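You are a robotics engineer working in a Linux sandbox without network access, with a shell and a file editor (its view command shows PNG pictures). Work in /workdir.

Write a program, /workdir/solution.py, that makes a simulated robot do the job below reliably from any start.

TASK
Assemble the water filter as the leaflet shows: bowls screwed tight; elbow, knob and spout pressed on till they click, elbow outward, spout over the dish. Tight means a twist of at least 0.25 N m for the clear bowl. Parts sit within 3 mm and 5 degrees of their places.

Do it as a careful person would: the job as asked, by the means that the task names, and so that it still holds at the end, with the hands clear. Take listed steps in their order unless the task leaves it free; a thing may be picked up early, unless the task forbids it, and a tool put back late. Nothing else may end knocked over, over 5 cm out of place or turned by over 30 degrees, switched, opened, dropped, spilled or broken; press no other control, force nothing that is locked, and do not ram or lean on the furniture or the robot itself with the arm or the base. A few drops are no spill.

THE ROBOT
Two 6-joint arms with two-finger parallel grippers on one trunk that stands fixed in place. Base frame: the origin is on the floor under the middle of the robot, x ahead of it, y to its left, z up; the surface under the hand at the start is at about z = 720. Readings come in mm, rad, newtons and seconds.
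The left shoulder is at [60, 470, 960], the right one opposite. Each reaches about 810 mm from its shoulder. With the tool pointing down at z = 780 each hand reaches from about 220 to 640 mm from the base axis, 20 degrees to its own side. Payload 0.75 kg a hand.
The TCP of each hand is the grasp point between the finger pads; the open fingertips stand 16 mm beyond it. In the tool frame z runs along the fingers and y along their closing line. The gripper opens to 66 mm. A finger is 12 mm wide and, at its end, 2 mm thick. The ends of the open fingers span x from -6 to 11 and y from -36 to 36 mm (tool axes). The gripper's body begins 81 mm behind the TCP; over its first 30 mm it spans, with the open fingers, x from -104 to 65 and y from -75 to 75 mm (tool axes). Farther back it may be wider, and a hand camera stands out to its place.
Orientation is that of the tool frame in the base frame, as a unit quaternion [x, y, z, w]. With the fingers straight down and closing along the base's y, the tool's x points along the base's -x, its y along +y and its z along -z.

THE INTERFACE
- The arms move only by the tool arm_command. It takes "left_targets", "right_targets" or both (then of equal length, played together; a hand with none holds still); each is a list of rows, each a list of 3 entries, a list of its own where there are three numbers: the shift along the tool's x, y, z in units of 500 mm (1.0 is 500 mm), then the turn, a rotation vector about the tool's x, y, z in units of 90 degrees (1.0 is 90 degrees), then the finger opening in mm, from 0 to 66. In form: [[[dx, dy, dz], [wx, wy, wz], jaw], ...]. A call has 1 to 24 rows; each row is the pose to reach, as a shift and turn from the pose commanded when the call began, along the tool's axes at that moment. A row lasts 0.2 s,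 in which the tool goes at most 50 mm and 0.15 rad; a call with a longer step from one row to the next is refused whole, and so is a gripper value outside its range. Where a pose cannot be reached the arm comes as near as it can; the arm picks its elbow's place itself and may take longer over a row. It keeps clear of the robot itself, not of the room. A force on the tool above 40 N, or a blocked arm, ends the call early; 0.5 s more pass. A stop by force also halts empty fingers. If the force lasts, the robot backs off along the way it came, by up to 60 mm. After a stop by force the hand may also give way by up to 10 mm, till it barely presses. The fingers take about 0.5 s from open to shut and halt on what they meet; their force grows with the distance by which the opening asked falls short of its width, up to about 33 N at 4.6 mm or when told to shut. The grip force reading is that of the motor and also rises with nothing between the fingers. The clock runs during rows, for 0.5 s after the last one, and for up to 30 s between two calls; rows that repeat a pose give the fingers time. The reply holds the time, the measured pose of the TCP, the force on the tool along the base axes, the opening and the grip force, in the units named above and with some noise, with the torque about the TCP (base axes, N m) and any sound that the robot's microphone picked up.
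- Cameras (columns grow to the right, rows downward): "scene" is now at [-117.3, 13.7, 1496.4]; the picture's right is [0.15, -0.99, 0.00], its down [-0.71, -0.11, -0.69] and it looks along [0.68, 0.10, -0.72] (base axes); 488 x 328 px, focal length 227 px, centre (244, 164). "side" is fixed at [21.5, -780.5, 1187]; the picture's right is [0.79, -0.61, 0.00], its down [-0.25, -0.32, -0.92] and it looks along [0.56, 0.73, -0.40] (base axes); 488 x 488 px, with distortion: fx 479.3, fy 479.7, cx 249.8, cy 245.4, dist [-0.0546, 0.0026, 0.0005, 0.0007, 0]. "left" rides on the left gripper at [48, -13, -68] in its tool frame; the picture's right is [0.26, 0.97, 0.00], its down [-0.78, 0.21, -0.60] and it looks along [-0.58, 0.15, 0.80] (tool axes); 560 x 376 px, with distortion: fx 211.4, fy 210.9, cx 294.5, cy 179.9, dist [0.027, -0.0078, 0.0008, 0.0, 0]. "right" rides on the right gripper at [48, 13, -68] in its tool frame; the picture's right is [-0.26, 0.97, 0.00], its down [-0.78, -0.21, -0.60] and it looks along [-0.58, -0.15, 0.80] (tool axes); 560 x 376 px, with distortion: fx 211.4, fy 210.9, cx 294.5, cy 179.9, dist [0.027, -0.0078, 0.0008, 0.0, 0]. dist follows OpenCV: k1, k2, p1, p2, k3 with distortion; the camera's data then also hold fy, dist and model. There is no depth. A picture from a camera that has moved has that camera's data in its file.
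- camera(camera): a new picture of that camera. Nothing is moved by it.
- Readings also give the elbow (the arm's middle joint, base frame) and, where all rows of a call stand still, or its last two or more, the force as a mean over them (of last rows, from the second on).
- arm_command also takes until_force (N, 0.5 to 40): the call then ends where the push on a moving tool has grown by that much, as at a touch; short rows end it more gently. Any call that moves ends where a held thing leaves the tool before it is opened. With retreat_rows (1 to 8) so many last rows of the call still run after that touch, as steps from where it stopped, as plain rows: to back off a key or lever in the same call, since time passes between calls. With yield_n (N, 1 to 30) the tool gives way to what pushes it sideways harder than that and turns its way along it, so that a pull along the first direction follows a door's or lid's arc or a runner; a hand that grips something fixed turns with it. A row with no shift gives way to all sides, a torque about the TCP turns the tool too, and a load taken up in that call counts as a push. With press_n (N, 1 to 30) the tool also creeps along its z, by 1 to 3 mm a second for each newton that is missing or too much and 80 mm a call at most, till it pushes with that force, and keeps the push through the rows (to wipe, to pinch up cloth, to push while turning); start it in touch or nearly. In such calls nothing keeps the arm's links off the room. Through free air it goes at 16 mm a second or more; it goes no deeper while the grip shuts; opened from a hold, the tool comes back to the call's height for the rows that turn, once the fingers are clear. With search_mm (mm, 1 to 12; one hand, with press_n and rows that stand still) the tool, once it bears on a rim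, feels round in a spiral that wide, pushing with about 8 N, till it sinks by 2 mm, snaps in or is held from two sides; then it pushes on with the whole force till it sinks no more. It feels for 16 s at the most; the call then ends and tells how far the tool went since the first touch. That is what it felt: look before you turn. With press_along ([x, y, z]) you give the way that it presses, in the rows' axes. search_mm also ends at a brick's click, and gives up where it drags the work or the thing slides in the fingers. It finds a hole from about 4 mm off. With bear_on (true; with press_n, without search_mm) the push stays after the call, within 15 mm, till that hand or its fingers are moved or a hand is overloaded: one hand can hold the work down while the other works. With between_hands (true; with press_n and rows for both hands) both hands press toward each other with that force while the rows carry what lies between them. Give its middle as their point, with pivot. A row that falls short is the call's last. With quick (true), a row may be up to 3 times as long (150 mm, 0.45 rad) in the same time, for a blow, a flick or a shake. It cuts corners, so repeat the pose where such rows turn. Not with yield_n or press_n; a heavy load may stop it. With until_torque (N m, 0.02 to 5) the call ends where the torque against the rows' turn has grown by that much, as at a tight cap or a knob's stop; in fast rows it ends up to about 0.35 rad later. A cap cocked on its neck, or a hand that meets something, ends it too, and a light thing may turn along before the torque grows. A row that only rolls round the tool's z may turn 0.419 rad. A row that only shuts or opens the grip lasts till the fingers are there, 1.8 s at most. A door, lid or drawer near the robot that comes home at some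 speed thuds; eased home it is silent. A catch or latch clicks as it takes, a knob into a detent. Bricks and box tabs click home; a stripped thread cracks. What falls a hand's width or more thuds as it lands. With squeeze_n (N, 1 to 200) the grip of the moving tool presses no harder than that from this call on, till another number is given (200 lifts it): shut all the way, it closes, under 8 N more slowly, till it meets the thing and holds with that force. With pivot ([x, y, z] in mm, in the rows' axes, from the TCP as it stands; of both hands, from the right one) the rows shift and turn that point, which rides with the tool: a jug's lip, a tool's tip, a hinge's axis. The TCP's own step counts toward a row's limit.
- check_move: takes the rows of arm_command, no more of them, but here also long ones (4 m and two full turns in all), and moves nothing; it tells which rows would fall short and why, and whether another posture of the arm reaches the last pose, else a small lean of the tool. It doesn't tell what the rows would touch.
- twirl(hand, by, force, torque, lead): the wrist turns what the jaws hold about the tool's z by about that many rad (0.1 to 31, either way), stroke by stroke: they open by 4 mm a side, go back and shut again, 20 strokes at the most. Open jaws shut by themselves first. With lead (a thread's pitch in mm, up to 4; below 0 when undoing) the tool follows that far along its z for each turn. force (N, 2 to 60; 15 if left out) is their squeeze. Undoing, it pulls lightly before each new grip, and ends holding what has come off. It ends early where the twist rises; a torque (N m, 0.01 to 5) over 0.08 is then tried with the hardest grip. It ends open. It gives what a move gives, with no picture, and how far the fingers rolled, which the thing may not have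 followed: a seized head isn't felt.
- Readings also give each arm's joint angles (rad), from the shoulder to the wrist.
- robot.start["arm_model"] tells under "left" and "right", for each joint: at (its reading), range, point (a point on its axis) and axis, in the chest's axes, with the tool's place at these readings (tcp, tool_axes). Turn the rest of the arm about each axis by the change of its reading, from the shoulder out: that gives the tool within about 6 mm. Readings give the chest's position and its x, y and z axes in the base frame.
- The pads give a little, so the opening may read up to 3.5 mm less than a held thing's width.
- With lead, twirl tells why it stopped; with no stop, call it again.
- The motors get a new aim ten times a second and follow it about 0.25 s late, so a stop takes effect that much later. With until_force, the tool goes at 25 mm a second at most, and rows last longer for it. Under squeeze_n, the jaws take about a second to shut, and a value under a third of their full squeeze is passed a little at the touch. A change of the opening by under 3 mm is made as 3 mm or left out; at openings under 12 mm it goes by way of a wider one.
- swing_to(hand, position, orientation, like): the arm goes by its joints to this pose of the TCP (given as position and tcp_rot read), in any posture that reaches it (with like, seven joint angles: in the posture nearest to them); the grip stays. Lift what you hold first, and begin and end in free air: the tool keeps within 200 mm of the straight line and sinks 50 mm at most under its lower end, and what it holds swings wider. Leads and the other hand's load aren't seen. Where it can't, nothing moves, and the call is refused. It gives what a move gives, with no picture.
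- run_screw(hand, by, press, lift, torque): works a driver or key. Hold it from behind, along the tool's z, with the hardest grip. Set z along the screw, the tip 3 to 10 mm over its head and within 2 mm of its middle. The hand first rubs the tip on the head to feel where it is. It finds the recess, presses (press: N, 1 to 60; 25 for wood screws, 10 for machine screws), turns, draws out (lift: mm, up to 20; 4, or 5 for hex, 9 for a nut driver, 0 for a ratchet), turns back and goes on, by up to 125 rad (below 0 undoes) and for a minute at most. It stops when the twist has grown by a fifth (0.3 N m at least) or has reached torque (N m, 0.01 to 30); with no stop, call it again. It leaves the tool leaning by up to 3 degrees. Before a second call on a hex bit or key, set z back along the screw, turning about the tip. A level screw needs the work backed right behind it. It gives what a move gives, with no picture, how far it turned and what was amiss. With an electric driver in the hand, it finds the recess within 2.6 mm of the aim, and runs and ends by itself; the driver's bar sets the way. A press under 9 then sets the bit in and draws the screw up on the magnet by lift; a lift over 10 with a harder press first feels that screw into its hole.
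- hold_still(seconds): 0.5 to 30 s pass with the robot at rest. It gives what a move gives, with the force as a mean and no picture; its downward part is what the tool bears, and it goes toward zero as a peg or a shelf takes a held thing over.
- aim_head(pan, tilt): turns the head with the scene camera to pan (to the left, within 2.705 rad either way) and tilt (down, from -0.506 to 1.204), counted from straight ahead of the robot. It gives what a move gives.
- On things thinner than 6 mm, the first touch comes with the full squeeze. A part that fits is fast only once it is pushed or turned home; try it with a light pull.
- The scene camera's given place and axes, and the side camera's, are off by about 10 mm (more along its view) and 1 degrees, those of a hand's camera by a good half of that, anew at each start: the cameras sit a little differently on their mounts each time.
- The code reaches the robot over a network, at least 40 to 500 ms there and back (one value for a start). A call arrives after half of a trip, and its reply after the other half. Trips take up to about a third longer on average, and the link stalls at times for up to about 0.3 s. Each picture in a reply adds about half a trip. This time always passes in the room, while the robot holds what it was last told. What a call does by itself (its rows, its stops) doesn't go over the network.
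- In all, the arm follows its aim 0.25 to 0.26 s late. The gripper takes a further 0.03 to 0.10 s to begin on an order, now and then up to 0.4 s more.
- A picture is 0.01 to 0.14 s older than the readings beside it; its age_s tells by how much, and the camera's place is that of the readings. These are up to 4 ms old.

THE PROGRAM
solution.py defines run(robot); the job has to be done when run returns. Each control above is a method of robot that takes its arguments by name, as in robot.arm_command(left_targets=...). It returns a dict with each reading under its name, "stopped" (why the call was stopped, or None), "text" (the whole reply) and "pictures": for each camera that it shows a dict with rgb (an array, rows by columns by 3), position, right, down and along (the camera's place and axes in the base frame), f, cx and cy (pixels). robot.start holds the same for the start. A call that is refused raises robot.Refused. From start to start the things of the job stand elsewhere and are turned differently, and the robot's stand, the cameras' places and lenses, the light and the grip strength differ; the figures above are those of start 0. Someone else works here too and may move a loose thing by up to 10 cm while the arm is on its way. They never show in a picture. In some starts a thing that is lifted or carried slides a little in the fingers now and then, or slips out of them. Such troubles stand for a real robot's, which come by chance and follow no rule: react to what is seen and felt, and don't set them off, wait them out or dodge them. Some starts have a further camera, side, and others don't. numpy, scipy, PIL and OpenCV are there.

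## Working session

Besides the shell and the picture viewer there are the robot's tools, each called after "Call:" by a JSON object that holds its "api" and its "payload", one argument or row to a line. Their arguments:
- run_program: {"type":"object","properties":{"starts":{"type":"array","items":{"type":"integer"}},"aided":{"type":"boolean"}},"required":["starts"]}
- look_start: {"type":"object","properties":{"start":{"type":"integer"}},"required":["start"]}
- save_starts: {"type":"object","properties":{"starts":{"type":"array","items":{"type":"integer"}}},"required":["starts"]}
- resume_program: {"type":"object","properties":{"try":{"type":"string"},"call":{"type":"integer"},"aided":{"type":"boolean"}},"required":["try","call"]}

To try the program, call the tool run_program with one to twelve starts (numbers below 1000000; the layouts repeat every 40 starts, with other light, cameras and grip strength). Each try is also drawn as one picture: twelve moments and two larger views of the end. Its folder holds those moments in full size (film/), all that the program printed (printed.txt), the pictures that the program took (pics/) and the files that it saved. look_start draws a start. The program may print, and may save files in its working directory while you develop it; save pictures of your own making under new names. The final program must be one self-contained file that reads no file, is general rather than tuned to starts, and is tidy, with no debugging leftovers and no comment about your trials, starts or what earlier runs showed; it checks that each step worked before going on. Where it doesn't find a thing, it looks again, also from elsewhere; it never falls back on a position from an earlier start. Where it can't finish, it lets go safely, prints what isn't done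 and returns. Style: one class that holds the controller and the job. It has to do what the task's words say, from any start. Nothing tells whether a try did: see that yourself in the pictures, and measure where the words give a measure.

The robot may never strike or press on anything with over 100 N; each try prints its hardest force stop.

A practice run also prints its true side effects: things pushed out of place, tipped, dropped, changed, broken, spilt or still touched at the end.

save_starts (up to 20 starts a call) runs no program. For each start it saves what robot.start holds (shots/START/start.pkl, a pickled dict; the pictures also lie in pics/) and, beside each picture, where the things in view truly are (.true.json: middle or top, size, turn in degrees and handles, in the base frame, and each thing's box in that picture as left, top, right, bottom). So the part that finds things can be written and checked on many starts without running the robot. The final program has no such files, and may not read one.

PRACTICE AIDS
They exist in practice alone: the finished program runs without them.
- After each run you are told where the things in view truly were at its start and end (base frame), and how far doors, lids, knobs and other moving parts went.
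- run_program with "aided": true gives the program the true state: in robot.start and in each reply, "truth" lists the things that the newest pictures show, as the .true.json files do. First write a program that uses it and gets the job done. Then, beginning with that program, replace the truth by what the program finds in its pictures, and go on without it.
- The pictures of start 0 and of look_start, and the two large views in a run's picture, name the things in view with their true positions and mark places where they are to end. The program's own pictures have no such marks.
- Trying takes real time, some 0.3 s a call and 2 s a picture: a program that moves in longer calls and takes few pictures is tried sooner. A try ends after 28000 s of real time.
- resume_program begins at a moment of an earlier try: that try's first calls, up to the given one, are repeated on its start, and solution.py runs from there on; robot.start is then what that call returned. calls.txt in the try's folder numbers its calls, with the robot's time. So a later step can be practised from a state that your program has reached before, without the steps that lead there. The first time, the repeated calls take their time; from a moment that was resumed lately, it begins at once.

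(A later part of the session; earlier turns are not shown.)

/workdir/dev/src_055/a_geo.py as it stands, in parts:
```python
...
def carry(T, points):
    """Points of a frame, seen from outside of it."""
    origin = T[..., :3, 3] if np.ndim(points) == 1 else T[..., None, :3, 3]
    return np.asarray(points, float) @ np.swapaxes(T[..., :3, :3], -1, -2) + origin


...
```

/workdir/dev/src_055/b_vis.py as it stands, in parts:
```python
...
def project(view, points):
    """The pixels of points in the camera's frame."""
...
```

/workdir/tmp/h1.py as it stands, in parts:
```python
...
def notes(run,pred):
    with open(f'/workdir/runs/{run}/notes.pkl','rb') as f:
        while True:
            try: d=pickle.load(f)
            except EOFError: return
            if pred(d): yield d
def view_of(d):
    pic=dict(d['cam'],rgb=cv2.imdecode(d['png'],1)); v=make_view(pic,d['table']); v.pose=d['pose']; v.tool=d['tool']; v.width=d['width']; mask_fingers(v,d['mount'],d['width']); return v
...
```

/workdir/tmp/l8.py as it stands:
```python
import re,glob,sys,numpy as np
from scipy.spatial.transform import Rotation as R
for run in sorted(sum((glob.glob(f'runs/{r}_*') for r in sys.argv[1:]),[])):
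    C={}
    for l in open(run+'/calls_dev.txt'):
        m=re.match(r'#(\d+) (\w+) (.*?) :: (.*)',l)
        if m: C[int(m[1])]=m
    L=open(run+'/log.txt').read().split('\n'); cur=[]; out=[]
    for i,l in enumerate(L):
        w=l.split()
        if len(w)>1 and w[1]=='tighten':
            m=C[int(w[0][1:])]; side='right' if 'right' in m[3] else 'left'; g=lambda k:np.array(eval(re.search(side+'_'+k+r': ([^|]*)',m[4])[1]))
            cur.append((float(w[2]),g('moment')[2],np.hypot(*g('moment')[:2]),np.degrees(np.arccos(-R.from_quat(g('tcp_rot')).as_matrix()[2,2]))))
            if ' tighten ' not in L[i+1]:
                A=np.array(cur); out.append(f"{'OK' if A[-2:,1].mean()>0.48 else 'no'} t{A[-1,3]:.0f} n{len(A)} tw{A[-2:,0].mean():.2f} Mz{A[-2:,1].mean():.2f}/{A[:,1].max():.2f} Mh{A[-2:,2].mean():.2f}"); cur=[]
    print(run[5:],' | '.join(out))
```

```bash
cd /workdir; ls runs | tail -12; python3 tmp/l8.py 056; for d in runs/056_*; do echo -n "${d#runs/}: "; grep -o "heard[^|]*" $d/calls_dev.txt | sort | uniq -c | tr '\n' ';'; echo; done
```

```text
055_start288
055_start289
056_start190
056_start191
056_start195
056_start226
056_start280
056_start281
056_start284
056_start285
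056_start288
056_start289
056_start190 OK t2 n7 tw0.50 Mz0.50/0.52 Mh0.10 | OK t6 n5 tw0.49 Mz0.49/0.56 Mh0.19 | OK t14 n8 tw0.55 Mz0.55/0.56 Mh0.16
056_start191 OK t1 n9 tw0.52 Mz0.52/0.53 Mh0.42 | OK t1 n6 tw0.48 Mz0.48/0.56 Mh0.15 | OK t1 n6 tw0.48 Mz0.48/0.56 Mh0.38
056_start195 OK t2 n5 tw0.52 Mz0.52/0.54 Mh0.38 | OK t6 n4 tw0.52 Mz0.52/0.65 Mh0.21 | OK t3 n6 tw0.49 Mz0.49/0.55 Mh0.44
056_start226 OK t12 n7 tw0.54 Mz0.54/0.65 Mh0.29 | OK t14 n8 tw0.51 Mz0.51/0.56 Mh0.18 | OK t2 n7 tw0.49 Mz0.49/0.52 Mh0.19
056_start280 OK t1 n7 tw0.49 Mz0.49/0.53 Mh0.19 | OK t21 n5 tw0.49 Mz0.49/0.61 Mh0.37 | OK t24 n17 tw0.53 Mz0.53/0.55 Mh0.39
056_start281 OK t2 n7 tw0.53 Mz0.53/0.56 Mh0.14 | OK t2 n8 tw0.56 Mz0.56/0.64 Mh0.11 | OK t5 n14 tw0.49 Mz0.49/0.56 Mh0.23
056_start284 no t21 n24 tw0.45 Mz0.45/0.51 Mh0.21 | OK t20 n7 tw0.52 Mz0.52/0.55 Mh0.08 | OK t4 n7 tw0.51 Mz0.51/0.62 Mh0.41 | OK t3 n16 tw0.52 Mz0.52/0.60 Mh0.22
056_start285 no t12 n12 tw0.07 Mz0.07/0.14 Mh0.68 | no t12 n12 tw0.10 Mz0.10/0.12 Mh0.35 | OK t12 n8 tw0.48 Mz0.48/0.50 Mh0.30 | OK t9 n12 tw0.49 Mz0.49/0.51 Mh0.30 | OK t1 n13 tw0.49 Mz0.49/0.54 Mh0.08
056_start288 OK t14 n8 tw0.58 Mz0.58/0.70 Mh0.31 | OK t35 n13 tw0.53 Mz0.53/0.69 Mh0.31 | OK t16 n7 tw0.49 Mz0.49/0.58 Mh0.40
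056_start289 OK t3 n6 tw0.48 Mz0.48/0.55 Mh0.42 | OK t22 n16 tw0.52 Mz0.52/0.55 Mh0.26 | OK t2 n9 tw0.51 Mz0.51/0.57 Mh0.11
056_start190:       3 heard: snap ;
056_start191:       3 heard: snap ;
056_start195:       3 heard: snap ;
056_start226:       3 heard: snap ;
056_start280:       3 heard: snap ;
056_start281:       3 heard: snap ;
056_start284:       3 heard: snap ;
056_start285:       3 heard: snap ;      1 heard: thud, thud ;
056_start288:       3 heard: snap ;
056_start289:       3 heard: snap ;
```

```bash
cd /workdir && grep -nE "trouble|move |checkpoint" runs/056_start285/log.txt | cut -c1-140 | tail -42; grep -n "thud" runs/056_start285/calls_dev.txt | cut -c1-200; echo; grep -E "knob|trouble|push" runs/056_start195/log.txt | cut -c1-170
```

```text
68:#137 move ring right 1.64 9.33 15.57 4 True
100:#197 checkpoint fit_part ring
101:#197 move ring right 1.38 0.65 12.00 4 True
117:#226 checkpoint fit_part ring
118:#226 move sediment left 0.41 19.65 20.00 40 True
134:#253 checkpoint fit_part sediment
135:#253 move carbon left 0.75 40.51 40.00 40 True
151:#280 checkpoint fit_part carbon
152:#280 move ceramic left 3.98 39.38 40.00 40 False
160:#302 move ceramic right 0.76 40.00 40.00 40 True
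176:#326 checkpoint fit_part ceramic
177:#326 move bowl left 1.23 12.89 80.00 52 True
280:#512 checkpoint fit_part bowl
281:#512 move bowl left 1.67 26.18 70.00 52 True
346:#654 checkpoint fit_part bowl
347:#654 move bowl left 7.62 12.41 13.00 52 False
355:#675 move bowl left 4.42 42.00 50.00 52 False
363:#693 move bowl right 1.08 40.00 40.00 52 True
422:#800 checkpoint fit_part bowl
423:#800 move elbow right 10.35 47.03 45.00 36 False
431:#819 move elbow left 0.85 20.00 20.00 19 True
450:#846 checkpoint fit_part elbow
451:#846 move knob right 0.81 0.26 0.00 28 True
469:#874 checkpoint fit_part knob
470:#874 move dish right 1.07 1.49 0.00 56 True
486:#895 checkpoint fit_part dish
487:#895 move grid right 3.30 41.09 40.00 56 True
503:#917 checkpoint fit_part grid
504:#917 move spout right 3.58 42.27 48.00 20 True
510:#930 trouble the load has slipped out of the fingers
513:#945 move spout right 7.62 9.42 12.25 8 False
521:#965 move spout right 1.99 38.50 54.00 20 True
539:#1002 trouble the spout does not show where it should in the fingers
543:#1030 move spout right 5.06 37.91 54.00 20 True
548:#1039 trouble the load has slipped out of the fingers
551:#1056 move spout right 5.78 6.86 7.50 20 False
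556:#1064 trouble the load has slipped out of the fingers
559:#1081 move spout right 7.37 2.92 2.50 8 False
567:#1100 move spout right 6.06 22.50 22.50 20 False
575:#1118 move spout right 7.51 7.50 7.50 20 False
583:#1136 move spout right 2.02 38.50 54.00 20 True
620:#1201 checkpoint fit_part spout
745:#930 arm_command {'right_targets': 24} :: clock: 1579.9 | left_position: [355.9, 515.3, 1028.4] | left_tcp_rot: [-0.076, 0.996, 0.005, 0.047] | left_wrist_force: [0.3, 0.5, 0.3] | left_moment: [-0

#93 found knob 1.05 0.76 [386.1 -403.9 720.1 -0.00 -0.01 -0.02]
#633 push 10 [-3.3 3.9 14.5] [412.1 155.3 778.9] False
#634 push 18 [-3.6 4.4 18.2] [412.1 155.2 778.6] False
#635 push 24 [-3.8 5.0 24.1] [411.7 155.4 777.5] True
#640 move knob right 0.80 0.87 0.00 28 True
#644 close knob 0.98 61 [-0.10 -0.05 -0.62 -0.19 -0.53 -10.6]
#646 close knob 0.87 54 [1.43 -0.17 -2.06 -0.03 -0.37 -0.00]
#654 held knob 0.85 39 [0.77 0.05 -1.40 0.07 -0.02 -0.01] [27.0]
#656 held knob 0.91 42 [-0.01 -0.06 0.10 0.02 -0.11 0.00] [27.0]
#660 lowered knob [-0.32 -0.34 19.9 -0.16 0.14 -0.03] [0.70 0.10 1.00] None
#662 lowered knob [-0.19 0.05 12.5 -0.13 -0.03 -0.08] [0.10 -0.50 3.7] None
#663 lowered knob [-7.2 -1.09 7.8 -0.74 -0.54 -0.25] [3.8 1.10 4.9] None
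#663 lowered knob [-7.2 -1.09 7.8 -0.74 -0.54 -0.25] [3.8 1.10 4.9] None
#667 held knob 0.56 27 [3.5 -0.31 -0.57 0.13 -10.1 0.02] [27.0]
#670 lowered knob [0.04 0.30 20.9 0.33 0.25 -0.07] [-2.80 -3.0 0.70] None
#672 lowered knob [1.49 -0.69 13.2 -0.03 -0.19 0.09] [-1.90 -2.70 5.3] None
#673 lowered knob [-4.2 -2.67 7.9 0.13 -0.40 0.77] [-3.2 -0.70 9.3] None
#673 lowered knob [-4.2 -2.67 7.9 0.13 -0.40 0.77] [-3.2 -0.70 9.3] None
#677 held knob 0.67 31 [3.1 -0.51 -0.45 -0.94 -9.2 0.03] [27.0]
#685 lowered knob [0.61 -0.20 20.7 0.58 -0.09 -0.15] [2.70 1.80 -2.40] None
#687 lowered knob [-0.84 0.20 13.5 0.59 0.06 -0.12] [-4.0 -4.3 4.0] None
#688 lowered knob [-29.0 17.1 -5.8 1.12 8.5 -1.13] [0.30 1.70 2.10] stopped in row 7 (right hand): it sank and bears again, or is held from two sides; the commanded pose 
#688 lowered knob [-29.0 17.1 -5.8 1.12 8.5 -1.13] [0.30 1.70 2.10] stopped in row 7 (right hand): it sank and bears again, or is held from two sides; the commanded pose 
#688 lowered knob [-29.0 17.1 -5.8 1.12 8.5 -1.13] [0.30 1.70 2.10] stopped in row 7 (right hand): it sank and bears again, or is held from two sides; the commanded pose 
#690 trouble the knob does not go into its seat
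#755 found knob 1.23 0.92 [402.0 -406.5 716.7 0.00 -0.00 -0.06]
#755 move knob right 0.91 19.79 20.00 28 True
#757 close knob 0.52 33 [-0.13 0.93 -0.34 -0.07 0.03 -8.3]
#759 close knob 0.75 47 [0.36 0.18 -1.13 -0.07 0.17 -0.00]
#764 held knob 0.95 39 [0.30 -0.06 0.14 -0.15 0.04 0.00] [27.0]
#766 held knob 0.88 37 [2.77 0.32 -1.10 1.43 -7.9 -0.06] [27.0]
#770 lowered knob [0.72 0.25 20.5 0.17 0.45 -0.16] [1.00 0.60 2.00] None
#772 lowered knob [-0.04 -3.1 11.6 -0.20 0.81 -0.36] [1.50 0.50 5.9] None
#773 lowered knob [-23.0 -13.8 -3.4 -1.04 0.74 0.17] [-1.30 -1.60 0.70] stopped in row 7 (right hand): it sank and bears again, or is held from two sides; the commanded p
#773 lowered knob [-23.0 -13.8 -3.4 -1.04 0.74 0.17] [-1.30 -1.60 0.70] stopped in row 7 (right hand): it sank and bears again, or is held from two sides; the commanded p
#773 lowered knob [-23.0 -13.8 -3.4 -1.04 0.74 0.17] [-1.30 -1.60 0.70] stopped in row 7 (right hand): it sank and bears again, or is held from two sides; the commanded p
#777 held knob 0.93 39 [-0.84 -0.13 0.69 -0.28 1.57 0.03] [27.0]
#780 lowered knob [-0.01 0.18 21.7 -0.07 0.01 -0.33] [-3.4 -1.70 1.80] None
#782 lowered knob [-0.76 2.62 12.1 0.25 0.14 -0.37] [-1.70 -3.8 5.1] None
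#783 lowered knob [-1.44 -0.28 -1.67 0.17 0.14 -0.64] [-1.50 -0.50 3.1] stopped in row 7 (right hand): it sank and bears again, or is held from two sides; the commanded p
#783 lowered knob [-1.44 -0.28 -1.67 0.17 0.14 -0.64] [-1.50 -0.50 3.1] stopped in row 7 (right hand): it sank and bears again, or is held from two sides; the commanded p
#784 push 10 [-0.10 -1.40 9.3] [388.5 -153.5 768.1] False
#785 push 18 [-2.40 -2.80 22.0] [388.7 -154.2 767.0] True
#790 inspect knob 0.94 49 [0.30 0.20 -2.68 -0.17 0.16 0.04]
#790 truth base [411.0, -37.0] -91.0 knob[-27, -113, 39] y-91 t0
#790 checkpoint fit_part knob
#904 push 10 [1.90 -0.50 5.8] [430.6 -147.4 886.8] False
#905 push 18 [-2.50 -4.5 17.6] [431.3 -150.0 884.3] True
```

View /workdir/runs/056_start285/film.png

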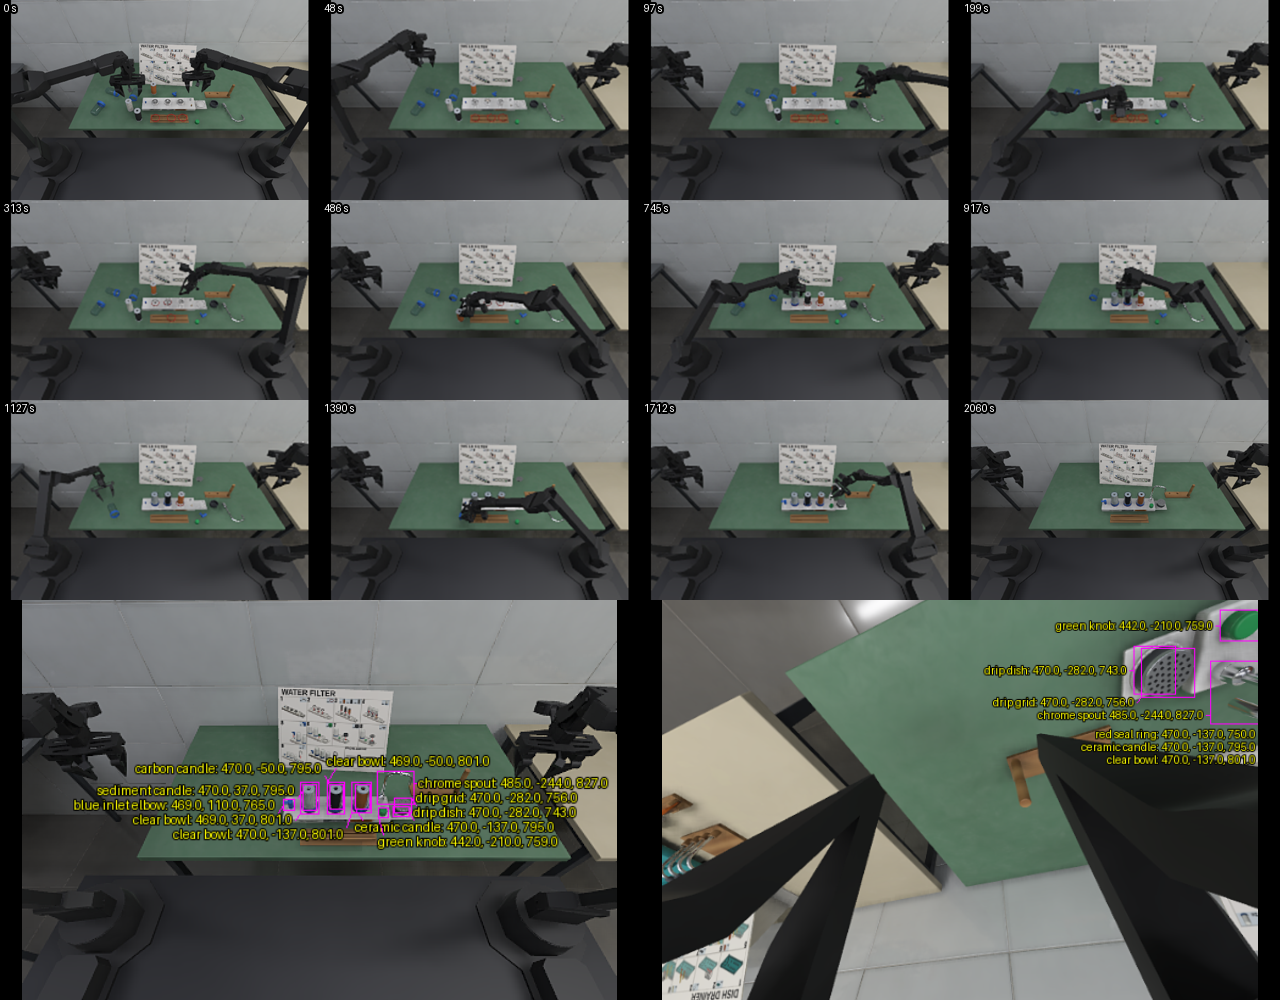

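```bash
cd /workdir && sh tmp/lg.sh 056_start195 640 690 | cut -c1-150; for r in 052 055 056; do for d in runs/${r}_*; do echo -n "${d#runs/}: "; grep -E "lowered knob" $d/log.txt | awk '!s[$1]++' | sed -E 's/^#[0-9]+ lowered knob \[([^ ]+) ([^ ]+) ([^ ]+).*/(\1 \2 \3)/' | tr '\n' ' ' | cut -c1-150; echo; done; done; grep -n "knob" dev/src/c_models.py dev/src/f_plan.py | cut -c1-220
```

```text
#640 base 0.92 35 [0.35 -0.29 0.41 0.04 0.00 0.06]
#640 inspect elbow 0.85 91 [-0.43 0.14 -1.29 -0.57 -0.93 0.16]
#640 truth base [408.0, -41.0] -90.0 elbow[1, 207, 45] y-90 t0
#640 move knob right 0.80 0.87 0.00 28 True
#644 close knob 0.98 61 [-0.10 -0.05 -0.62 -0.19 -0.53 -10.6]
#646 close knob 0.87 54 [1.43 -0.17 -2.06 -0.03 -0.37 -0.00]
#652 gripped [27.0] [28.1]
#654 held knob 0.85 39 [0.77 0.05 -1.40 0.07 -0.02 -0.01] [27.0]
#656 held knob 0.91 42 [-0.01 -0.06 0.10 0.02 -0.11 0.00] [27.0]
#656 base 0.85 88 [-1.42 0.64 0.35 0.03 0.02 0.16]
#660 lowered knob [-0.32 -0.34 19.9 -0.16 0.14 -0.03] [0.70 0.10 1.00] None
#662 lowered knob [-0.19 0.05 12.5 -0.13 -0.03 -0.08] [0.10 -0.50 3.7] None
#663 lowered knob [-7.2 -1.09 7.8 -0.74 -0.54 -0.25] [3.8 1.10 4.9] None
#663 lowered knob [-7.2 -1.09 7.8 -0.74 -0.54 -0.25] [3.8 1.10 4.9] None
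#667 held knob 0.56 27 [3.5 -0.31 -0.57 0.13 -10.1 0.02] [27.0]
#667 base 0.83 85 [-0.43 -0.09 0.24 0.04 0.01 -0.07]
#670 lowered knob [0.04 0.30 20.9 0.33 0.25 -0.07] [-2.80 -3.0 0.70] None
#672 lowered knob [1.49 -0.69 13.2 -0.03 -0.19 0.09] [-1.90 -2.70 5.3] None
#673 lowered knob [-4.2 -2.67 7.9 0.13 -0.40 0.77] [-3.2 -0.70 9.3] None
#673 lowered knob [-4.2 -2.67 7.9 0.13 -0.40 0.77] [-3.2 -0.70 9.3] None
#677 held knob 0.67 31 [3.1 -0.51 -0.45 -0.94 -9.2 0.03] [27.0]
#677 base 0.89 96 [0.36 0.11 0.78 0.13 0.02 0.04]
#685 lowered knob [0.61 -0.20 20.7 0.58 -0.09 -0.15] [2.70 1.80 -2.40] None
#687 lowered knob [-0.84 0.20 13.5 0.59 0.06 -0.12] [-4.0 -4.3 4.0] None
#688 lowered knob [-29.0 17.1 -5.8 1.12 8.5 -1.13] [0.30 1.70 2.10] stopped in row 7 (right hand): it sank and bears again, or is held from 
#688 lowered knob [-29.0 17.1 -5.8 1.12 8.5 -1.13] [0.30 1.70 2.10] stopped in row 7 (right hand): it sank and bears again, or is held from 
#688 lowered knob [-29.0 17.1 -5.8 1.12 8.5 -1.13] [0.30 1.70 2.10] stopped in row 7 (right hand): it sank and bears again, or is held from 
#690 trouble the knob does not go into its seat
052_start260: (-0.22 -0.58 20.8) (1.16 -0.21 14.0) (1.87 2.40 0.66) 

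052_start261: (-0.46 0.12 20.2) (-0.14 0.47 0.30) 

052_start262: (0.37 -0.14 19.6) (0.72 1.63 12.5) (-0.09 2.09 -0.06) 

052_start263: (0.28 -0.61 22.2) (1.34 0.64 -0.01) 

052_start264: (-0.76 0.42 20.8) (1.27 -0.35 12.0) (0.20 -0.20 0.22) 

052_start265: (-0.29 -0.54 21.2) (-0.61 -1.27 7.8) (0.35 -2.29 -2.45) 

052_start266: (-0.23 0.08 20.6) (1.66 0.17 13.8) (-0.98 0.71 0.61) 

052_start269: (-0.28 -0.32 20.3) (0.54 0.43 -0.42) 

052_start270: (0.40 -0.34 22.6) (-0.82 -1.97 13.6) (-0.44 0.31 0.13) 

052_start273: 
055_start280: (0.27 0.43 21.0) (1.01 0.88 0.06) 

055_start281: (0.53 0.07 20.1) (-1.11 0.40 11.9) (-0.30 0.76 -1.10) 

055_start282: (0.19 -0.61 21.6) (0.33 -0.71 12.1) (0.17 -1.23 -0.50) 

055_start283: (-0.31 -0.26 19.9) (-0.10 -0.02 0.25) 

055_start284: (-1.00 -0.39 20.8) (3.0 0.21 13.3) (0.22 1.97 -0.13) 

055_start285: (-0.20 -0.02 18.8) (-0.29 1.03 3.5) 

055_start286: (0.86 0.21 19.2) (-0.01 0.25 13.0) (-0.85 1.10 -0.21) 

055_start287: (-0.57 0.02 21.5) (0.29 -1.19 14.1) (0.24 -0.40 1.34) 

055_start288: (0.40 -0.06 20.1) (0.59 0.25 12.0) (0.23 -0.02 -0.71) 

055_start289: (0.54 0.15 22.0) (-0.92 -0.48 13.7) (0.74 1.02 0.13) 

056_start190: (0.08 0.18 20.4) (0.45 -0.07 12.5) (1.06 0.14 0.04) 

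056_start191: (-0.00 -0.48 20.8) (1.03 0.97 10.8) (1.94 1.27 -1.11) 

056_start195: (-0.32 -0.34 19.9) (-0.19 0.05 12.5) (-7.2 -1.09 7.8) (0.04 0.30 20.9) (1.49 -0.69 13.2) (-4.2 -2.67 7.9) (0.61 -0.20 20.7) (-0.84 0.20 13.5) (-29.0 1

056_start226: (-0.26 -0.42 19.8) (0.72 0.25 12.8) (-0.18 1.33 -0.21) 

056_start280: (0.10 0.21 19.8) (0.70 0.93 2.19) 

056_start281: (0.17 -0.08 17.8) (0.47 0.69 6.4) 

056_start284: (0.93 -0.44 19.8) (0.74 0.03 12.6) (2.11 -0.01 0.01) 

056_start285: (-0.44 -0.33 20.5) (-0.88 -1.07 13.3) (-0.23 1.68 -0.26) 

056_start288: (0.12 -0.69 19.3) (-1.62 -0.01 12.3) (0.25 0.25 -0.39) 

056_start289: (0.54 0.53 19.3) (-0.78 1.09 -0.01) 

dev/src/c_models.py:8:CANDLES, PRESS_FITS = ('sediment', 'carbon', 'ceramic'), ('elbow', 'knob', 'spout')
dev/src/c_models.py:11:STEPS += [('elbow', shift([*INLET, DECK]) @ spin(2, np.pi / 2)), ('knob', shift([*TAP, DECK])), ('dish', shift([*SEAT, TRAY])),
dev/src/c_models.py:150:def knob_kind():
dev/src/c_models.py:237:             bowl=bowl_kind(), elbow=elbow_kind(), knob=knob_kind(), dish=dish_kind(), grid=grid_kind(), spout=spout_kind())
```

```bash
cd /workdir && for r in 052 055 056; do for d in runs/${r}_*; do echo -n "${d#runs/}: "; grep -E "close knob|held knob|inspect knob" $d/log.txt | sed -E 's/^#[0-9]+ (.)[a-z]+ knob [^[]*\[([^ ]+) ([^ ]+) ([^ ]+).*/\1(\2 \3 \4)/' | tr '\n' ' ' | cut -c1-150; done; done; sed -n 150,162p dev/src/c_models.py; ls runs/056_start195/ov | grep -E "^06[4-6]"
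```

```text
052_start260: c(1.29 -0.45 -0.38) c(-0.10 0.44 -0.94) c(-0.15 0.83 -0.02) c(0.11 0.27 0.48) h(-0.01 0.50 0.44) h(0.06 0.46 -0.25) i(-0.01 0.09 -0.46) 
052_start261: c(1.40 1.30 -0.12) c(-0.43 -0.20 0.47) h(-0.81 -1.18 0.09) h(-0.49 -0.88 0.47) i(0.18 0.34 -0.52) 
052_start262: c(-0.11 0.57 -0.49) c(0.20 0.39 -0.72) h(1.25 1.79 0.35) h(0.05 -0.02 0.03) i(-0.44 0.24 -1.81) 
052_start263: c(0.30 0.66 -0.37) c(0.47 0.39 -0.72) h(0.80 0.20 -0.23) h(-0.12 -0.06 0.34) i(-0.58 0.51 -1.51) 
052_start264: c(0.80 0.09 -0.28) c(0.72 -0.36 -0.83) h(-0.13 -0.09 0.41) h(-0.05 0.08 0.41) i(-0.50 0.47 -1.87) 
052_start265: c(-1.47 -0.78 -0.30) c(-0.10 -0.38 -2.75) h(0.24 -0.04 0.22) h(0.07 -0.04 -0.54) i(-0.01 0.21 -3.6) 
052_start266: c(0.55 0.18 -0.44) c(1.02 -0.15 -1.54) h(0.51 -0.14 0.19) h(-0.18 -0.04 0.44) i(-0.40 0.39 -2.19) 
052_start269: c(0.03 2.45 -0.31) c(0.58 -0.05 -0.94) h(0.53 0.32 -1.19) h(-0.19 -0.09 0.40) i(-0.58 0.63 -1.54) 
052_start270: c(0.24 0.60 -0.29) c(0.00 -0.12 -0.27) h(-0.01 -0.22 -0.42) h(0.13 0.06 -0.20) i(-0.49 0.37 -1.90) 
052_start273: 055_start280: c(0.45 1.23 -0.73) c(0.09 0.05 0.18) h(1.67 -0.24 -0.04) h(0.13 0.06 -0.02) i(-0.38 0.43 -1.91) 
055_start281: c(0.67 0.55 -0.23) c(0.38 -0.14 -0.85) h(0.09 0.02 0.85) h(0.05 -0.04 -0.03) i(0.32 0.28 -1.72) 
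055_start282: c(0.78 0.64 -0.15) c(0.89 0.36 -0.10) h(-0.55 -0.40 0.37) h(-0.26 0.01 0.59) i(-0.02 0.20 -1.26) 
055_start283: c(0.77 0.91 -0.16) c(0.22 0.11 0.04) h(-1.03 -0.63 -0.07) h(-0.24 -0.17 0.22) c(-0.30 2.59 -0.23) c(1.05 -0.32 -2.03) h(0.92 -0.05 -0.97) h(-0.04 -0.0
055_start284: c(0.28 -0.95 -0.31) c(0.67 -0.18 -1.92) h(2.66 1.51 -0.61) h(-0.13 -0.06 0.27) i(-0.73 0.46 -1.56) 
055_start285: c(-0.68 0.19 -0.45) c(0.58 0.65 -0.91) h(0.61 0.02 -0.36) h(0.05 -0.02 0.20) i(-0.28 0.44 -2.94) 
055_start286: c(-0.97 -0.78 -0.39) c(0.46 -0.41 -1.16) h(0.40 0.07 -0.89) h(-0.03 0.04 0.17) i(-0.65 0.32 -1.20) 
055_start287: c(0.01 -0.51 0.24) c(-0.29 0.54 0.38) h(0.12 -0.76 0.34) h(0.06 0.25 -0.06) i(-0.06 0.64 -0.08) 
055_start288: c(1.38 -0.35 -0.41) c(0.13 -0.17 0.50) h(0.47 -0.40 -0.67) h(-0.15 0.12 -0.05) i(-0.11 0.55 -2.09) 
055_start289: c(-0.70 2.11 -0.25) c(0.89 0.36 -0.85) h(-0.41 -0.27 1.37) h(0.41 0.01 -0.95) i(-0.42 0.26 -2.07) 
056_start190: c(0.64 0.80 -0.13) c(0.59 0.05 0.78) h(-0.21 -0.28 -1.03) h(-0.26 -0.01 0.08) i(-0.49 0.64 -1.41) 
056_start191: c(-0.63 -0.54 -0.40) c(0.44 0.34 -0.70) h(1.35 2.19 0.96) h(0.12 0.16 -0.54) i(0.09 0.34 -2.65) 
056_start195: c(-0.10 -0.05 -0.62) c(1.43 -0.17 -2.06) h(0.77 0.05 -1.40) h(-0.01 -0.06 0.10) h(3.5 -0.31 -0.57) h(3.1 -0.51 -0.45) c(-0.13 0.93 -0.34) c(0.36 0.18 
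056_start226: c(-0.36 0.19 -0.35) c(0.11 0.08 -0.23) h(-0.27 -0.44 0.18) h(-0.06 0.04 0.15) i(-0.76 0.32 -1.52) 
056_start280: c(-0.04 0.92 -0.48) c(0.36 0.11 -0.44) h(0.18 -0.15 0.22) h(-0.40 0.01 0.38) i(-0.41 0.58 -1.86) 
056_start281: c(-0.60 0.19 -0.36) c(0.41 -0.17 -1.31) h(-0.33 -0.50 0.73) h(0.12 0.07 -0.49) i(0.34 0.42 -2.04) 
056_start284: c(-0.06 0.10 -0.37) c(0.59 -0.30 -0.95) h(-0.01 -0.26 0.31) h(-0.09 0.14 -0.04) i(-0.65 0.36 -1.52) 
056_start285: c(-0.89 0.32 -0.37) c(1.02 0.48 -0.76) h(0.49 -0.15 -0.38) h(0.04 0.01 0.20) i(-0.52 0.44 -2.52) 
056_start288: c(1.24 -0.51 -0.14) c(0.28 0.18 0.53) h(0.68 -0.46 -0.21) h(-0.07 0.04 0.12) i(-0.10 0.58 -2.15) 
056_start289: c(-0.64 1.04 -0.26) c(0.15 0.44 -0.59) h(0.97 1.67 0.73) h(0.22 0.16 -0.66) i(-0.59 0.47 -1.91) 
def knob_kind():
    form = shape([((0, 0, 0), Z, 21, 14, 0, 1.5, 'green', 'sft')], step=2)
    probes = ('green', 1, circle(8, 18)), ('green', -0.7, circle(24, 18))
    return kind(form, bulk([((0, 0, 0), Z, 21, 14, 0)]), probes, grips((0, 0, 15), 28, range(-70, 71, 10), pad=10), [UPRIGHT], 28, 14)


def dish_kind():
    form = shape([((0, 0, 0), Z, 23.6, 28, 24.3, 0.7, 'slate slate black', 'sftT')])
    probes = ('slate', 1, np.r_[circle(22, 24, 12), circle(22, 6), circle(8, 6, 4)]), ('slate', -0.8, circle(37, 24, 12))
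    return kind(form, bulk([((0, 0, 0), Z, 24, 28, 0)]), probes, grips((0, 0, 16), 56, range(-60, 61, 10), pad=10), [UPRIGHT], 22, 6)


def grid_kind():
0640_base.jpg
0640_inspect.jpg
0644_close.jpg
0646_close.jpg
0654_held.jpg
0656_base.jpg
0656_held.jpg
0667_base.jpg
0667_held.jpg
```

```bash
cd /workdir && cat tmp/mos.py; sed -n 1,75p dev/src/c_models.py | cut -c1-200
```

```text
import cv2,glob,sys,numpy as np
# mos.py scale cols run:num_tag ...
sc,cols=float(sys.argv[1]),int(sys.argv[2]); ims=[]
for a in sys.argv[3:]:
    run,sel=a.split(':')
    for s in sel.split(','):
        n,_,tag=s.partition('_'); f=sorted(glob.glob(f'/workdir/runs/{run}/ov/{int(n):04d}_{tag}*'))[-1]
        im=cv2.resize(cv2.imread(f),None,fx=sc,fy=sc,interpolation=cv2.INTER_AREA); cv2.putText(im,run[9:]+' '+f.split('/')[-1][:-4],(4,16),0,.55,(0,255,255),1); ims.append(im)
while len(ims)%cols: ims.append(0*ims[0])
cv2.imwrite('/workdir/tmp/s.png',np.vstack([np.hstack(ims[i:i+cols]) for i in range(0,len(ims),cols)]))


# ---------------------------------------------------------------- the things

NECKS = (133.7, 46.5, -40.7)
DECK, NECK_TOP, TRAY, PEG_TOP = 27.5, 42.7, 9.7, 41.4
INLET, TAP, OUTLET, SEAT = (0.2, 198.8), (-27.9, -113.9), (24.25, -114), (0, -185)
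CANDLES, PRESS_FITS = ('sediment', 'carbon', 'ceramic'), ('elbow', 'knob', 'spout')
STEPS = [(name, shift([0, y, height])) for names, height in ((3 * ['ring'], DECK), (CANDLES, DECK), (3 * ['bowl'], DECK + 4))
         for name, y in zip(names, NECKS)]
STEPS += [('elbow', shift([*INLET, DECK]) @ spin(2, np.pi / 2)), ('knob', shift([*TAP, DECK])), ('dish', shift([*SEAT, TRAY])),
          ('grid', shift([*SEAT, TRAY + 19])), ('spout', shift([*OUTLET, DECK]) @ spin(2, np.arctan2(*np.subtract(SEAT, OUTLET)[::-1])))]
MOVABLE = {name for name, _ in STEPS} - {'ring'}  # What can be set down on the table and taken anew.
PITCH = 3.0  # Of the bowls' thread.
TIGHT, TIGHT_ENOUGH = 0.48, 0.4  # The twist to be read at the wrist, whose own friction adds about 0.1 N m.
HOOK = np.radians(12)  # How far a ring is tilted to hook it over its neck.
UPRIGHT = np.eye(4)
END_FOR_END = shift(94.5 * Z) @ spin(0, np.pi)  # A candle's ends are alike.
AROUND = np.radians(np.arange(0, 360, 15))
COCKED = [spin(2, turn) @ shift([foot, 0, 2]) @ spin(1, tilt) @ shift([-27, 0, -2])  # How a ring may lean on its neck.
          for foot, tilt in ((26.5, 0.3), (31.5, 0.44), (38, 0.44), (45, 0.42)) for turn in AROUND]
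LEANS = np.array([UPRIGHT] + [shift((9 + 25 * tilt) * Z) @ spin(2, turn) @ spin(1, tilt) @ spin(2, -turn) @ shift(-9 * Z)
                              for tilt in (0.08, 0.16, 0.24) for turn in AROUND])  # How the spout may lean on its peg.
STAND_OFF, LIFT = 55.0, 40.0
REGRASP = 2.5  # The cost of setting a thing down on its way.
PAD, TIP = np.array([2.5, 0, 9]), np.array([2.7, 0, 16])
LOOKOUTS = ((400, 120, 965, -0.5, 0), (490, 130, 1020, -0.4, 0.2), (540, 310, 1020, 0, 0.25), (550, 470, 965, -0.1, 0.1),
            (420, 500, 965, -0.1, 0), (400, 330, 965, 0.1, 0), (230, 170, 965, -0.4, 0), (250, 330, 965, -0.1, -0.1), (250, 470, 965, 0.1, 0))


def bulk(rounds=(), boxes=()):
    """The room that a thing takes: cylinders (foot, axis, length, radius, bore) and boxes (corners)."""
    rounds = [(np.array(foot, float), unit(axis), *sizes) for foot, axis, *sizes in rounds]
    balls, turn = [], np.linspace(0, 2 * np.pi, 10, endpoint=False)
    for foot, axis, length, radius, _ in rounds:
        if length > 2 * radius or radius < 6:
            heights = np.linspace(min(radius, length / 2), max(length - radius, length / 2), int(length / max(radius, 8)) + 1)
            balls += [np.r_[foot + height * axis, radius] for height in heights]
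        if radius >= 6:
            rim = carry(frame(foot, axis, axis[[1, 2, 0]]), radius * np.c_[np.cos(turn), np.sin(turn), 0 * turn])
            balls += list(np.c_[np.r_[rim, rim + length * axis], np.zeros(20)])
    balls += [np.r_[corner, 0] for low, high in boxes for corner in zip(*mesh(*zip(low, high)))]
    return NS(rounds=rounds, boxes=np.reshape(boxes, (-1, 2, 3)), balls=np.array(balls))


def distance(room, points):
    """How far points, given in a thing's frame, are outside of it."""
    beyond = []
    for foot, axis, length, radius, bore in room.rounds:
        height = (points - foot) @ axis
        out = norm(points - foot - height[..., None] * axis)
        beyond.append(np.stack([np.maximum(out - radius, bore - out) if bore else out - radius, np.maximum(-height, height - length)], -1))
    beyond += [np.maximum(low - points, points - high) for low, high in room.boxes]
    return np.min([norm(np.maximum(b, 0)) + np.minimum(b.max(-1), 0) for b in beyond], 0)


def bottom(room, pose):
    """The height of a thing's lowest point."""
    return (carry(pose, room.balls[:, :3])[:, 2] - room.balls[:, 3]).min()


def hand_balls(side, width):
    """Balls that cover the hand at this opening, as x, y, z and radius in the tool's frame."""
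    balls = [(x, y * (width / 2 + out), 16 - depth, 0.03 * depth)
             for depth in (0, 6, 13, 22, 33, 46, 62) for y in (1, -1) for x in (8 + 0.25 * depth, -3 - 0.36 * depth)
             for out in (0.1 * depth, 2.3 + min(0.435 * depth, 25))]
    balls += [(20, y * (width / 2 + out), -52, 10) for y in (1, -1) for out in (13, 19)]
    balls += [(x, y, -84, 23) for x in (-14, 8) for y in (-58, -29, 0, 29, 58)]
    balls += [(44, -10 * side, -75, 25), (-96, 0, -111, 28), (-58, 0, -116, 26), (0, 0, -125, 34), (0, 0, -165, 34), (0, 0, -205, 42)]
    return np.array(balls)


def opening_for(width):
    return min(width + 11.5, 66.0)
```

```bash
cd /workdir && python3 tmp/mos.py 0.55 2 056_start195:646_close,656_held,667_held,790_inspect && sed -n '/^def shape/,/^def /p' dev/src/b_vis.py | head -50; sed -n 1,25p tmp/h17.py
```

```text
def shape(rounds=(), boxes=(), tubes=(), lines=(), step=3.0):
    """The edges and solids of a thing, as short pieces of rounded creases between two faces.

    rounds: foot, axis, length, radius, bore, bevel, colours of side, end and bore, and letters
    for what shows (side, foot, top; in capitals, the bore's rim). boxes: corners, bevel, colour.
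    tubes: points, radius, colour. lines: ends, outward direction, number of pieces, colour.
    """
    rows, solids = [], []

    def add(points, tangent, face_a, face_b, radius, colour_a, colour_b):
        rest = np.tile([radius, NAMES.index(colour_a), NAMES.index(colour_b)], (len(points), 1))
        rows.append(np.hstack([points] + [np.broadcast_to(v, points.shape) for v in (tangent, face_a, face_b)] + [rest]))

    def along(length):
        count = max(1, round(length / step))
        return (np.arange(count)[:, None] + 0.5) / count

    for foot, axis, length, radius, bore, bevel, colours, shows in rounds:
        side, end, inner = (colours.split() * 3)[:3]
        foot, axis = np.array(foot, float), unit(axis)
        turn = 2 * np.pi * along(max(2 * np.pi * radius, 12 * step))
        across = unit(cross(axis, X if abs(axis[0]) < 0.9 else Y))
        out = np.cos(turn) * across + np.sin(turn) * cross(axis, across)
        solids.append(np.r_[foot, axis, length, radius, bore])
        if 's' in shows:
            add(foot + axis * length * along(length), axis, 0, 0, radius, side, side)
        for letter, centre, up in (('f', foot, -axis), ('t', foot + axis * length, axis)):
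            if letter in shows:
                add(centre - up * bevel + out * (radius - bevel), cross(axis, out), up, out, bevel, end, side)
            if letter.upper() in shows:
                add(centre + out * bore, cross(axis, out), up, -out, 0, end, inner)
    for low, high, bevel, colour in boxes:
        low, size = np.add(low, bevel), np.subtract(high, low) - 2 * bevel
        for i, s, t in zip(*mesh(range(3), (0, 1), (0, 1))):
            e, f, g = np.roll(np.eye(3), -i, 0)
            if i == 2 or (t, s)[i]:
                add(low + size * (s * f + t * g + e * along(size[i] / 2)), e, f * (2 * s - 1), g * (2 * t - 1), bevel, colour, colour)
    for points, radius, colour in tubes:
            add(a + (b - a) * along(norm(b - a)), unit(b - a), 0, 0, radius, colour, colour)
            solids.append(np.r_[a, unit(b - a), norm(b - a), radius, 0])
    for a, b, out, count, colour in lines:
        add(a + (b - a) * along(count * step), unit(b - a), out, out, 0, colour, colour)
    A = np.concatenate(rows)
    return NS(points=A[:, :3], tangent=A[:, 3:6], face_a=A[:, 6:9], face_b=A[:, 9:12], radius=A[:, 12:13],
              colour_a=A[:, 13].astype(int), colour_b=A[:, 14].astype(int), solids=np.reshape(solids, (-1, 9)),
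              boxes=[(np.add(low, 0.4 * bevel), np.subtract(high, 0.4 * bevel)) for low, high, bevel, _ in boxes])


def hidden(form, eye, points, grow=-0.3):
import sys,time; sys.path.insert(0,'/workdir/tmp')
from h1 import *
K=KINDS['spout']; ims=[]
for p in sorted(glob.glob('/workdir/runs/054_*/notes.pkl')):
    run=p.split('/')[-2]; out=[]
    for d in notes(run,lambda d:d['words'][:2]==('held','spout') and d['width']<12):
        t=[t for t in d['truth'] or [] if 'spout' in t['name']]
        if not t or d['fit'][2,2]<.97 or norm((inv(d['base']@STEPS[-1][1])@d['fit'])[:3,3])>14: continue
        v=view_of(d); guess=d['fit']@inv(twist(d['words'][4]/[1,1,1,57,57,57])); t=t[0]
        def err(P): return (np.degrees(yaw_of(inv(STEPS[-1][1])@P))-t['yaw']-90+90)%180-90
        out.append(f"#{d['n']} T{t['yaw']:.0f} {err(guess):.1f}>{err(d['fit']):.1f}")
        if run.endswith('203'): ims.append(cv2.resize(draw(v,[fit([v],K.form,d['fit'],belief(.01,.01),(2,))],2)[::-1,::-1],None,fx=.7,fy=.7,interpolation=3))
    print(run[-3:],' | '.join(out),'hold',carry(inv(guess)@v.tool,PAD).round(),(inv(guess)@v.tool)[:3,2].round(2))
cv2.imwrite('/workdir/tmp/s.png',np.hstack(ims[::2])[...,::-1])
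```

View /workdir/tmp/s.png

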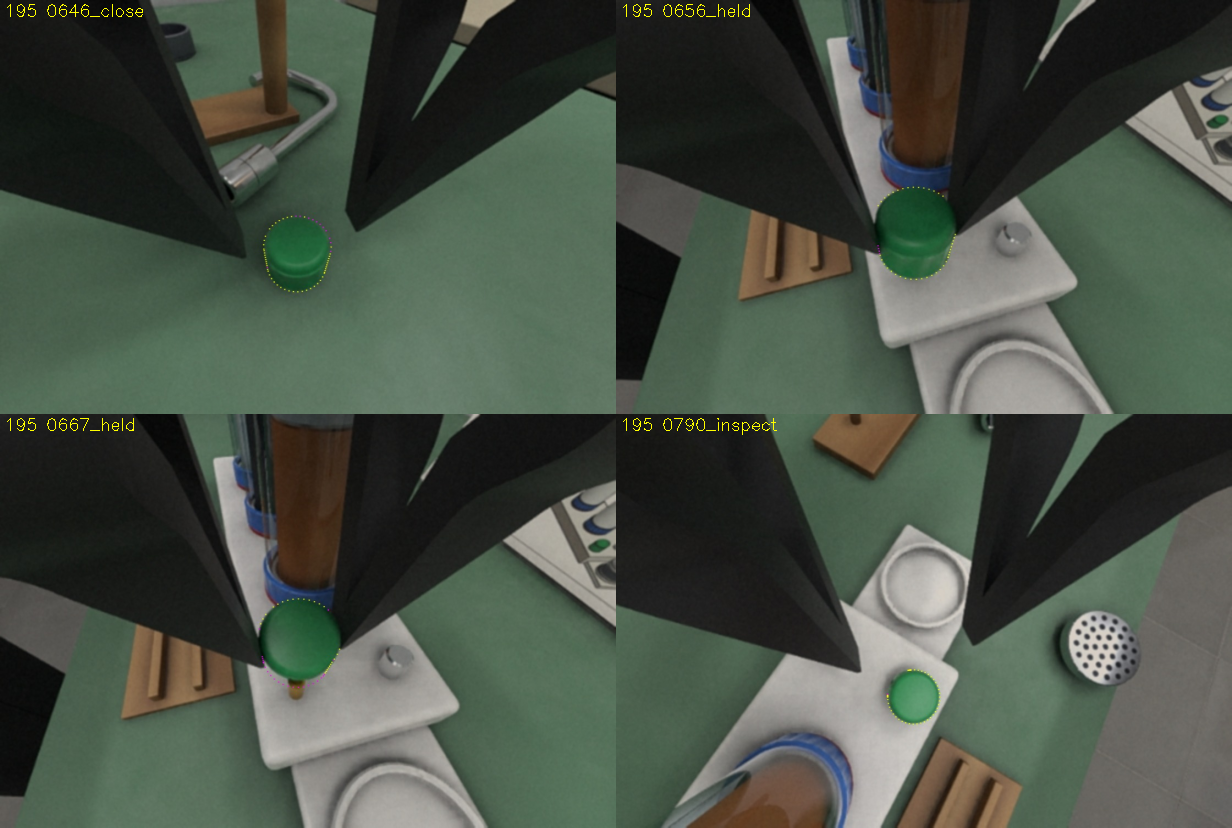

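```bash
cd /workdir && cat tmp/h1.py | head -24 && cat > tmp/n1.py <<'EOF'
import sys; sys.path.insert(0,'/workdir/tmp')
from h1 import *
D=[]
for p in sorted(glob.glob('/workdir/runs/05[56]_*/notes.pkl')):
    run=p.split('/')[-2]
    for d in notes(run,lambda d:len(d['words'])>1 and d['words'][1]=='knob'):
        d['run']=run; D.append(d)
pickle.dump(D,open('/workdir/tmp/knobs.pkl','wb')); print(len(D))
ims=[]
for d in [d for d in D if d['words'][0]=='held'][1::4][:10]:
    v=view_of(d); c=project(v,carry(d['fit'],np.array([[0,0,10.]])))[0].ravel()[:2].astype(int)
    im=cv2.imdecode(d['png'],1)[c[1]-55:c[1]+55,c[0]-50:c[0]+50][::-1,::-1]
    ims.append(cv2.resize(im,None,fx=2.4,fy=2.4,interpolation=2))
cv2.imwrite('/workdir/tmp/s.png',np.vstack([np.hstack(ims[:5]),np.hstack(ims[5:10])])[...,::-1])
EOF
grep -n "^def " dev/src/b_vis.py dev/src/a_geo.py | cut -c1-150; python3 tmp/n1.py
```

```text
import sys,pickle,glob; sys.path.insert(0,'/workdir/dev')
from show import *
import job
def notes(run,pred):
    with open(f'/workdir/runs/{run}/notes.pkl','rb') as f:
        while True:
            try: d=pickle.load(f)
            except EOFError: return
            if pred(d): yield d
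def view_of(d):
    pic=dict(d['cam'],rgb=cv2.imdecode(d['png'],1)); v=make_view(pic,d['table']); v.pose=d['pose']; v.tool=d['tool']; v.width=d['width']; mask_fingers(v,d['mount'],d['width']); return v
if __name__=='__main__':
    out=[]
    for p in sorted(glob.glob('/workdir/runs/0[34][9016]_*/notes.pkl')):
        run=p.split('/')[-2]
        for d in notes(run,lambda d:d['words'][:2]==('held','spout')): d['run']=run; out.append(d)
    pickle.dump(out,open('/workdir/tmp/held.pkl','wb')); print(len(out),[(d['run'][-4:],d['n'],round(d['width'])) for d in out])
dev/src/b_vis.py:16:def tone(rgb):
dev/src/b_vis.py:21:def likeness(tones, known):
dev/src/b_vis.py:28:def shape(rounds=(), boxes=(), tubes=(), lines=(), step=3.0):
dev/src/b_vis.py:77:def hidden(form, eye, points, grow=-0.3):
dev/src/b_vis.py:98:def contour(form, eye, keep=None):
dev/src/b_vis.py:117:def table_colour(rgb):
dev/src/b_vis.py:125:def camera_pose(picture):
dev/src/b_vis.py:129:def make_view(picture, table):
dev/src/b_vis.py:137:def project(view, points):
dev/src/b_vis.py:147:def sample(image, pixels):
dev/src/b_vis.py:153:def find_edges(view, form, T, reach, others=()):
dev/src/b_vis.py:186:def misses(view, edges, T):
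dev/src/b_vis.py:194:def fit(views, form, guess, known, reaches=(12, 8, 5, 3, 2), others=(), start=None):
dev/src/b_vis.py:212:def tube_support(view, spine, radius):
dev/src/b_vis.py:222:def fit_arc(views, kind, starts, doubts, others=()):
dev/src/b_vis.py:239:def finger_lines(width, depth):
dev/src/b_vis.py:247:def finger_shape(width):
dev/src/b_vis.py:255:def mask_fingers(view, mount, width):
dev/src/b_vis.py:269:def chart(views, low=(100, -760), high=(940, 720)):
dev/src/b_vis.py:294:def table_top(table):
dev/src/b_vis.py:301:def outline_of(pose, low, high):
dev/src/b_vis.py:306:def inside(outline, places):
dev/src/b_vis.py:312:def match(table, kind, rest, yaws, count, outline=None):
dev/src/b_vis.py:336:def best_of(found, count):
dev/src/b_vis.py:340:def visibility(view, points):
dev/src/a_geo.py:22:def dot(a, b):
dev/src/a_geo.py:26:def norm(v):
dev/src/a_geo.py:30:def unit(v):
dev/src/a_geo.py:35:def cross(a, b):
dev/src/a_geo.py:39:def shift(p):
dev/src/a_geo.py:47:def spin(axis, angle):
dev/src/a_geo.py:57:def frame(origin, z, x):
dev/src/a_geo.py:66:def inv(T):
dev/src/a_geo.py:72:def carry(T, points):
dev/src/a_geo.py:78:def twist(x):
dev/src/a_geo.py:85:def untwist(T):
dev/src/a_geo.py:89:def angle(a, b):
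dev/src/a_geo.py:93:def yaw_of(T):
dev/src/a_geo.py:97:def belief(mm, degrees, axes=np.eye(4)):
dev/src/a_geo.py:104:def mesh(*ranges):
dev/src/a_geo.py:121:def links(root, q):
dev/src/a_geo.py:130:def joints_for(root, T):
dev/src/a_geo.py:143:def leverage(q, point):
dev/src/a_geo.py:150:def lag_terms(q, trend):
dev/src/a_geo.py:160:def pointing(place, heading, tilt, roll=0.0):
111
```

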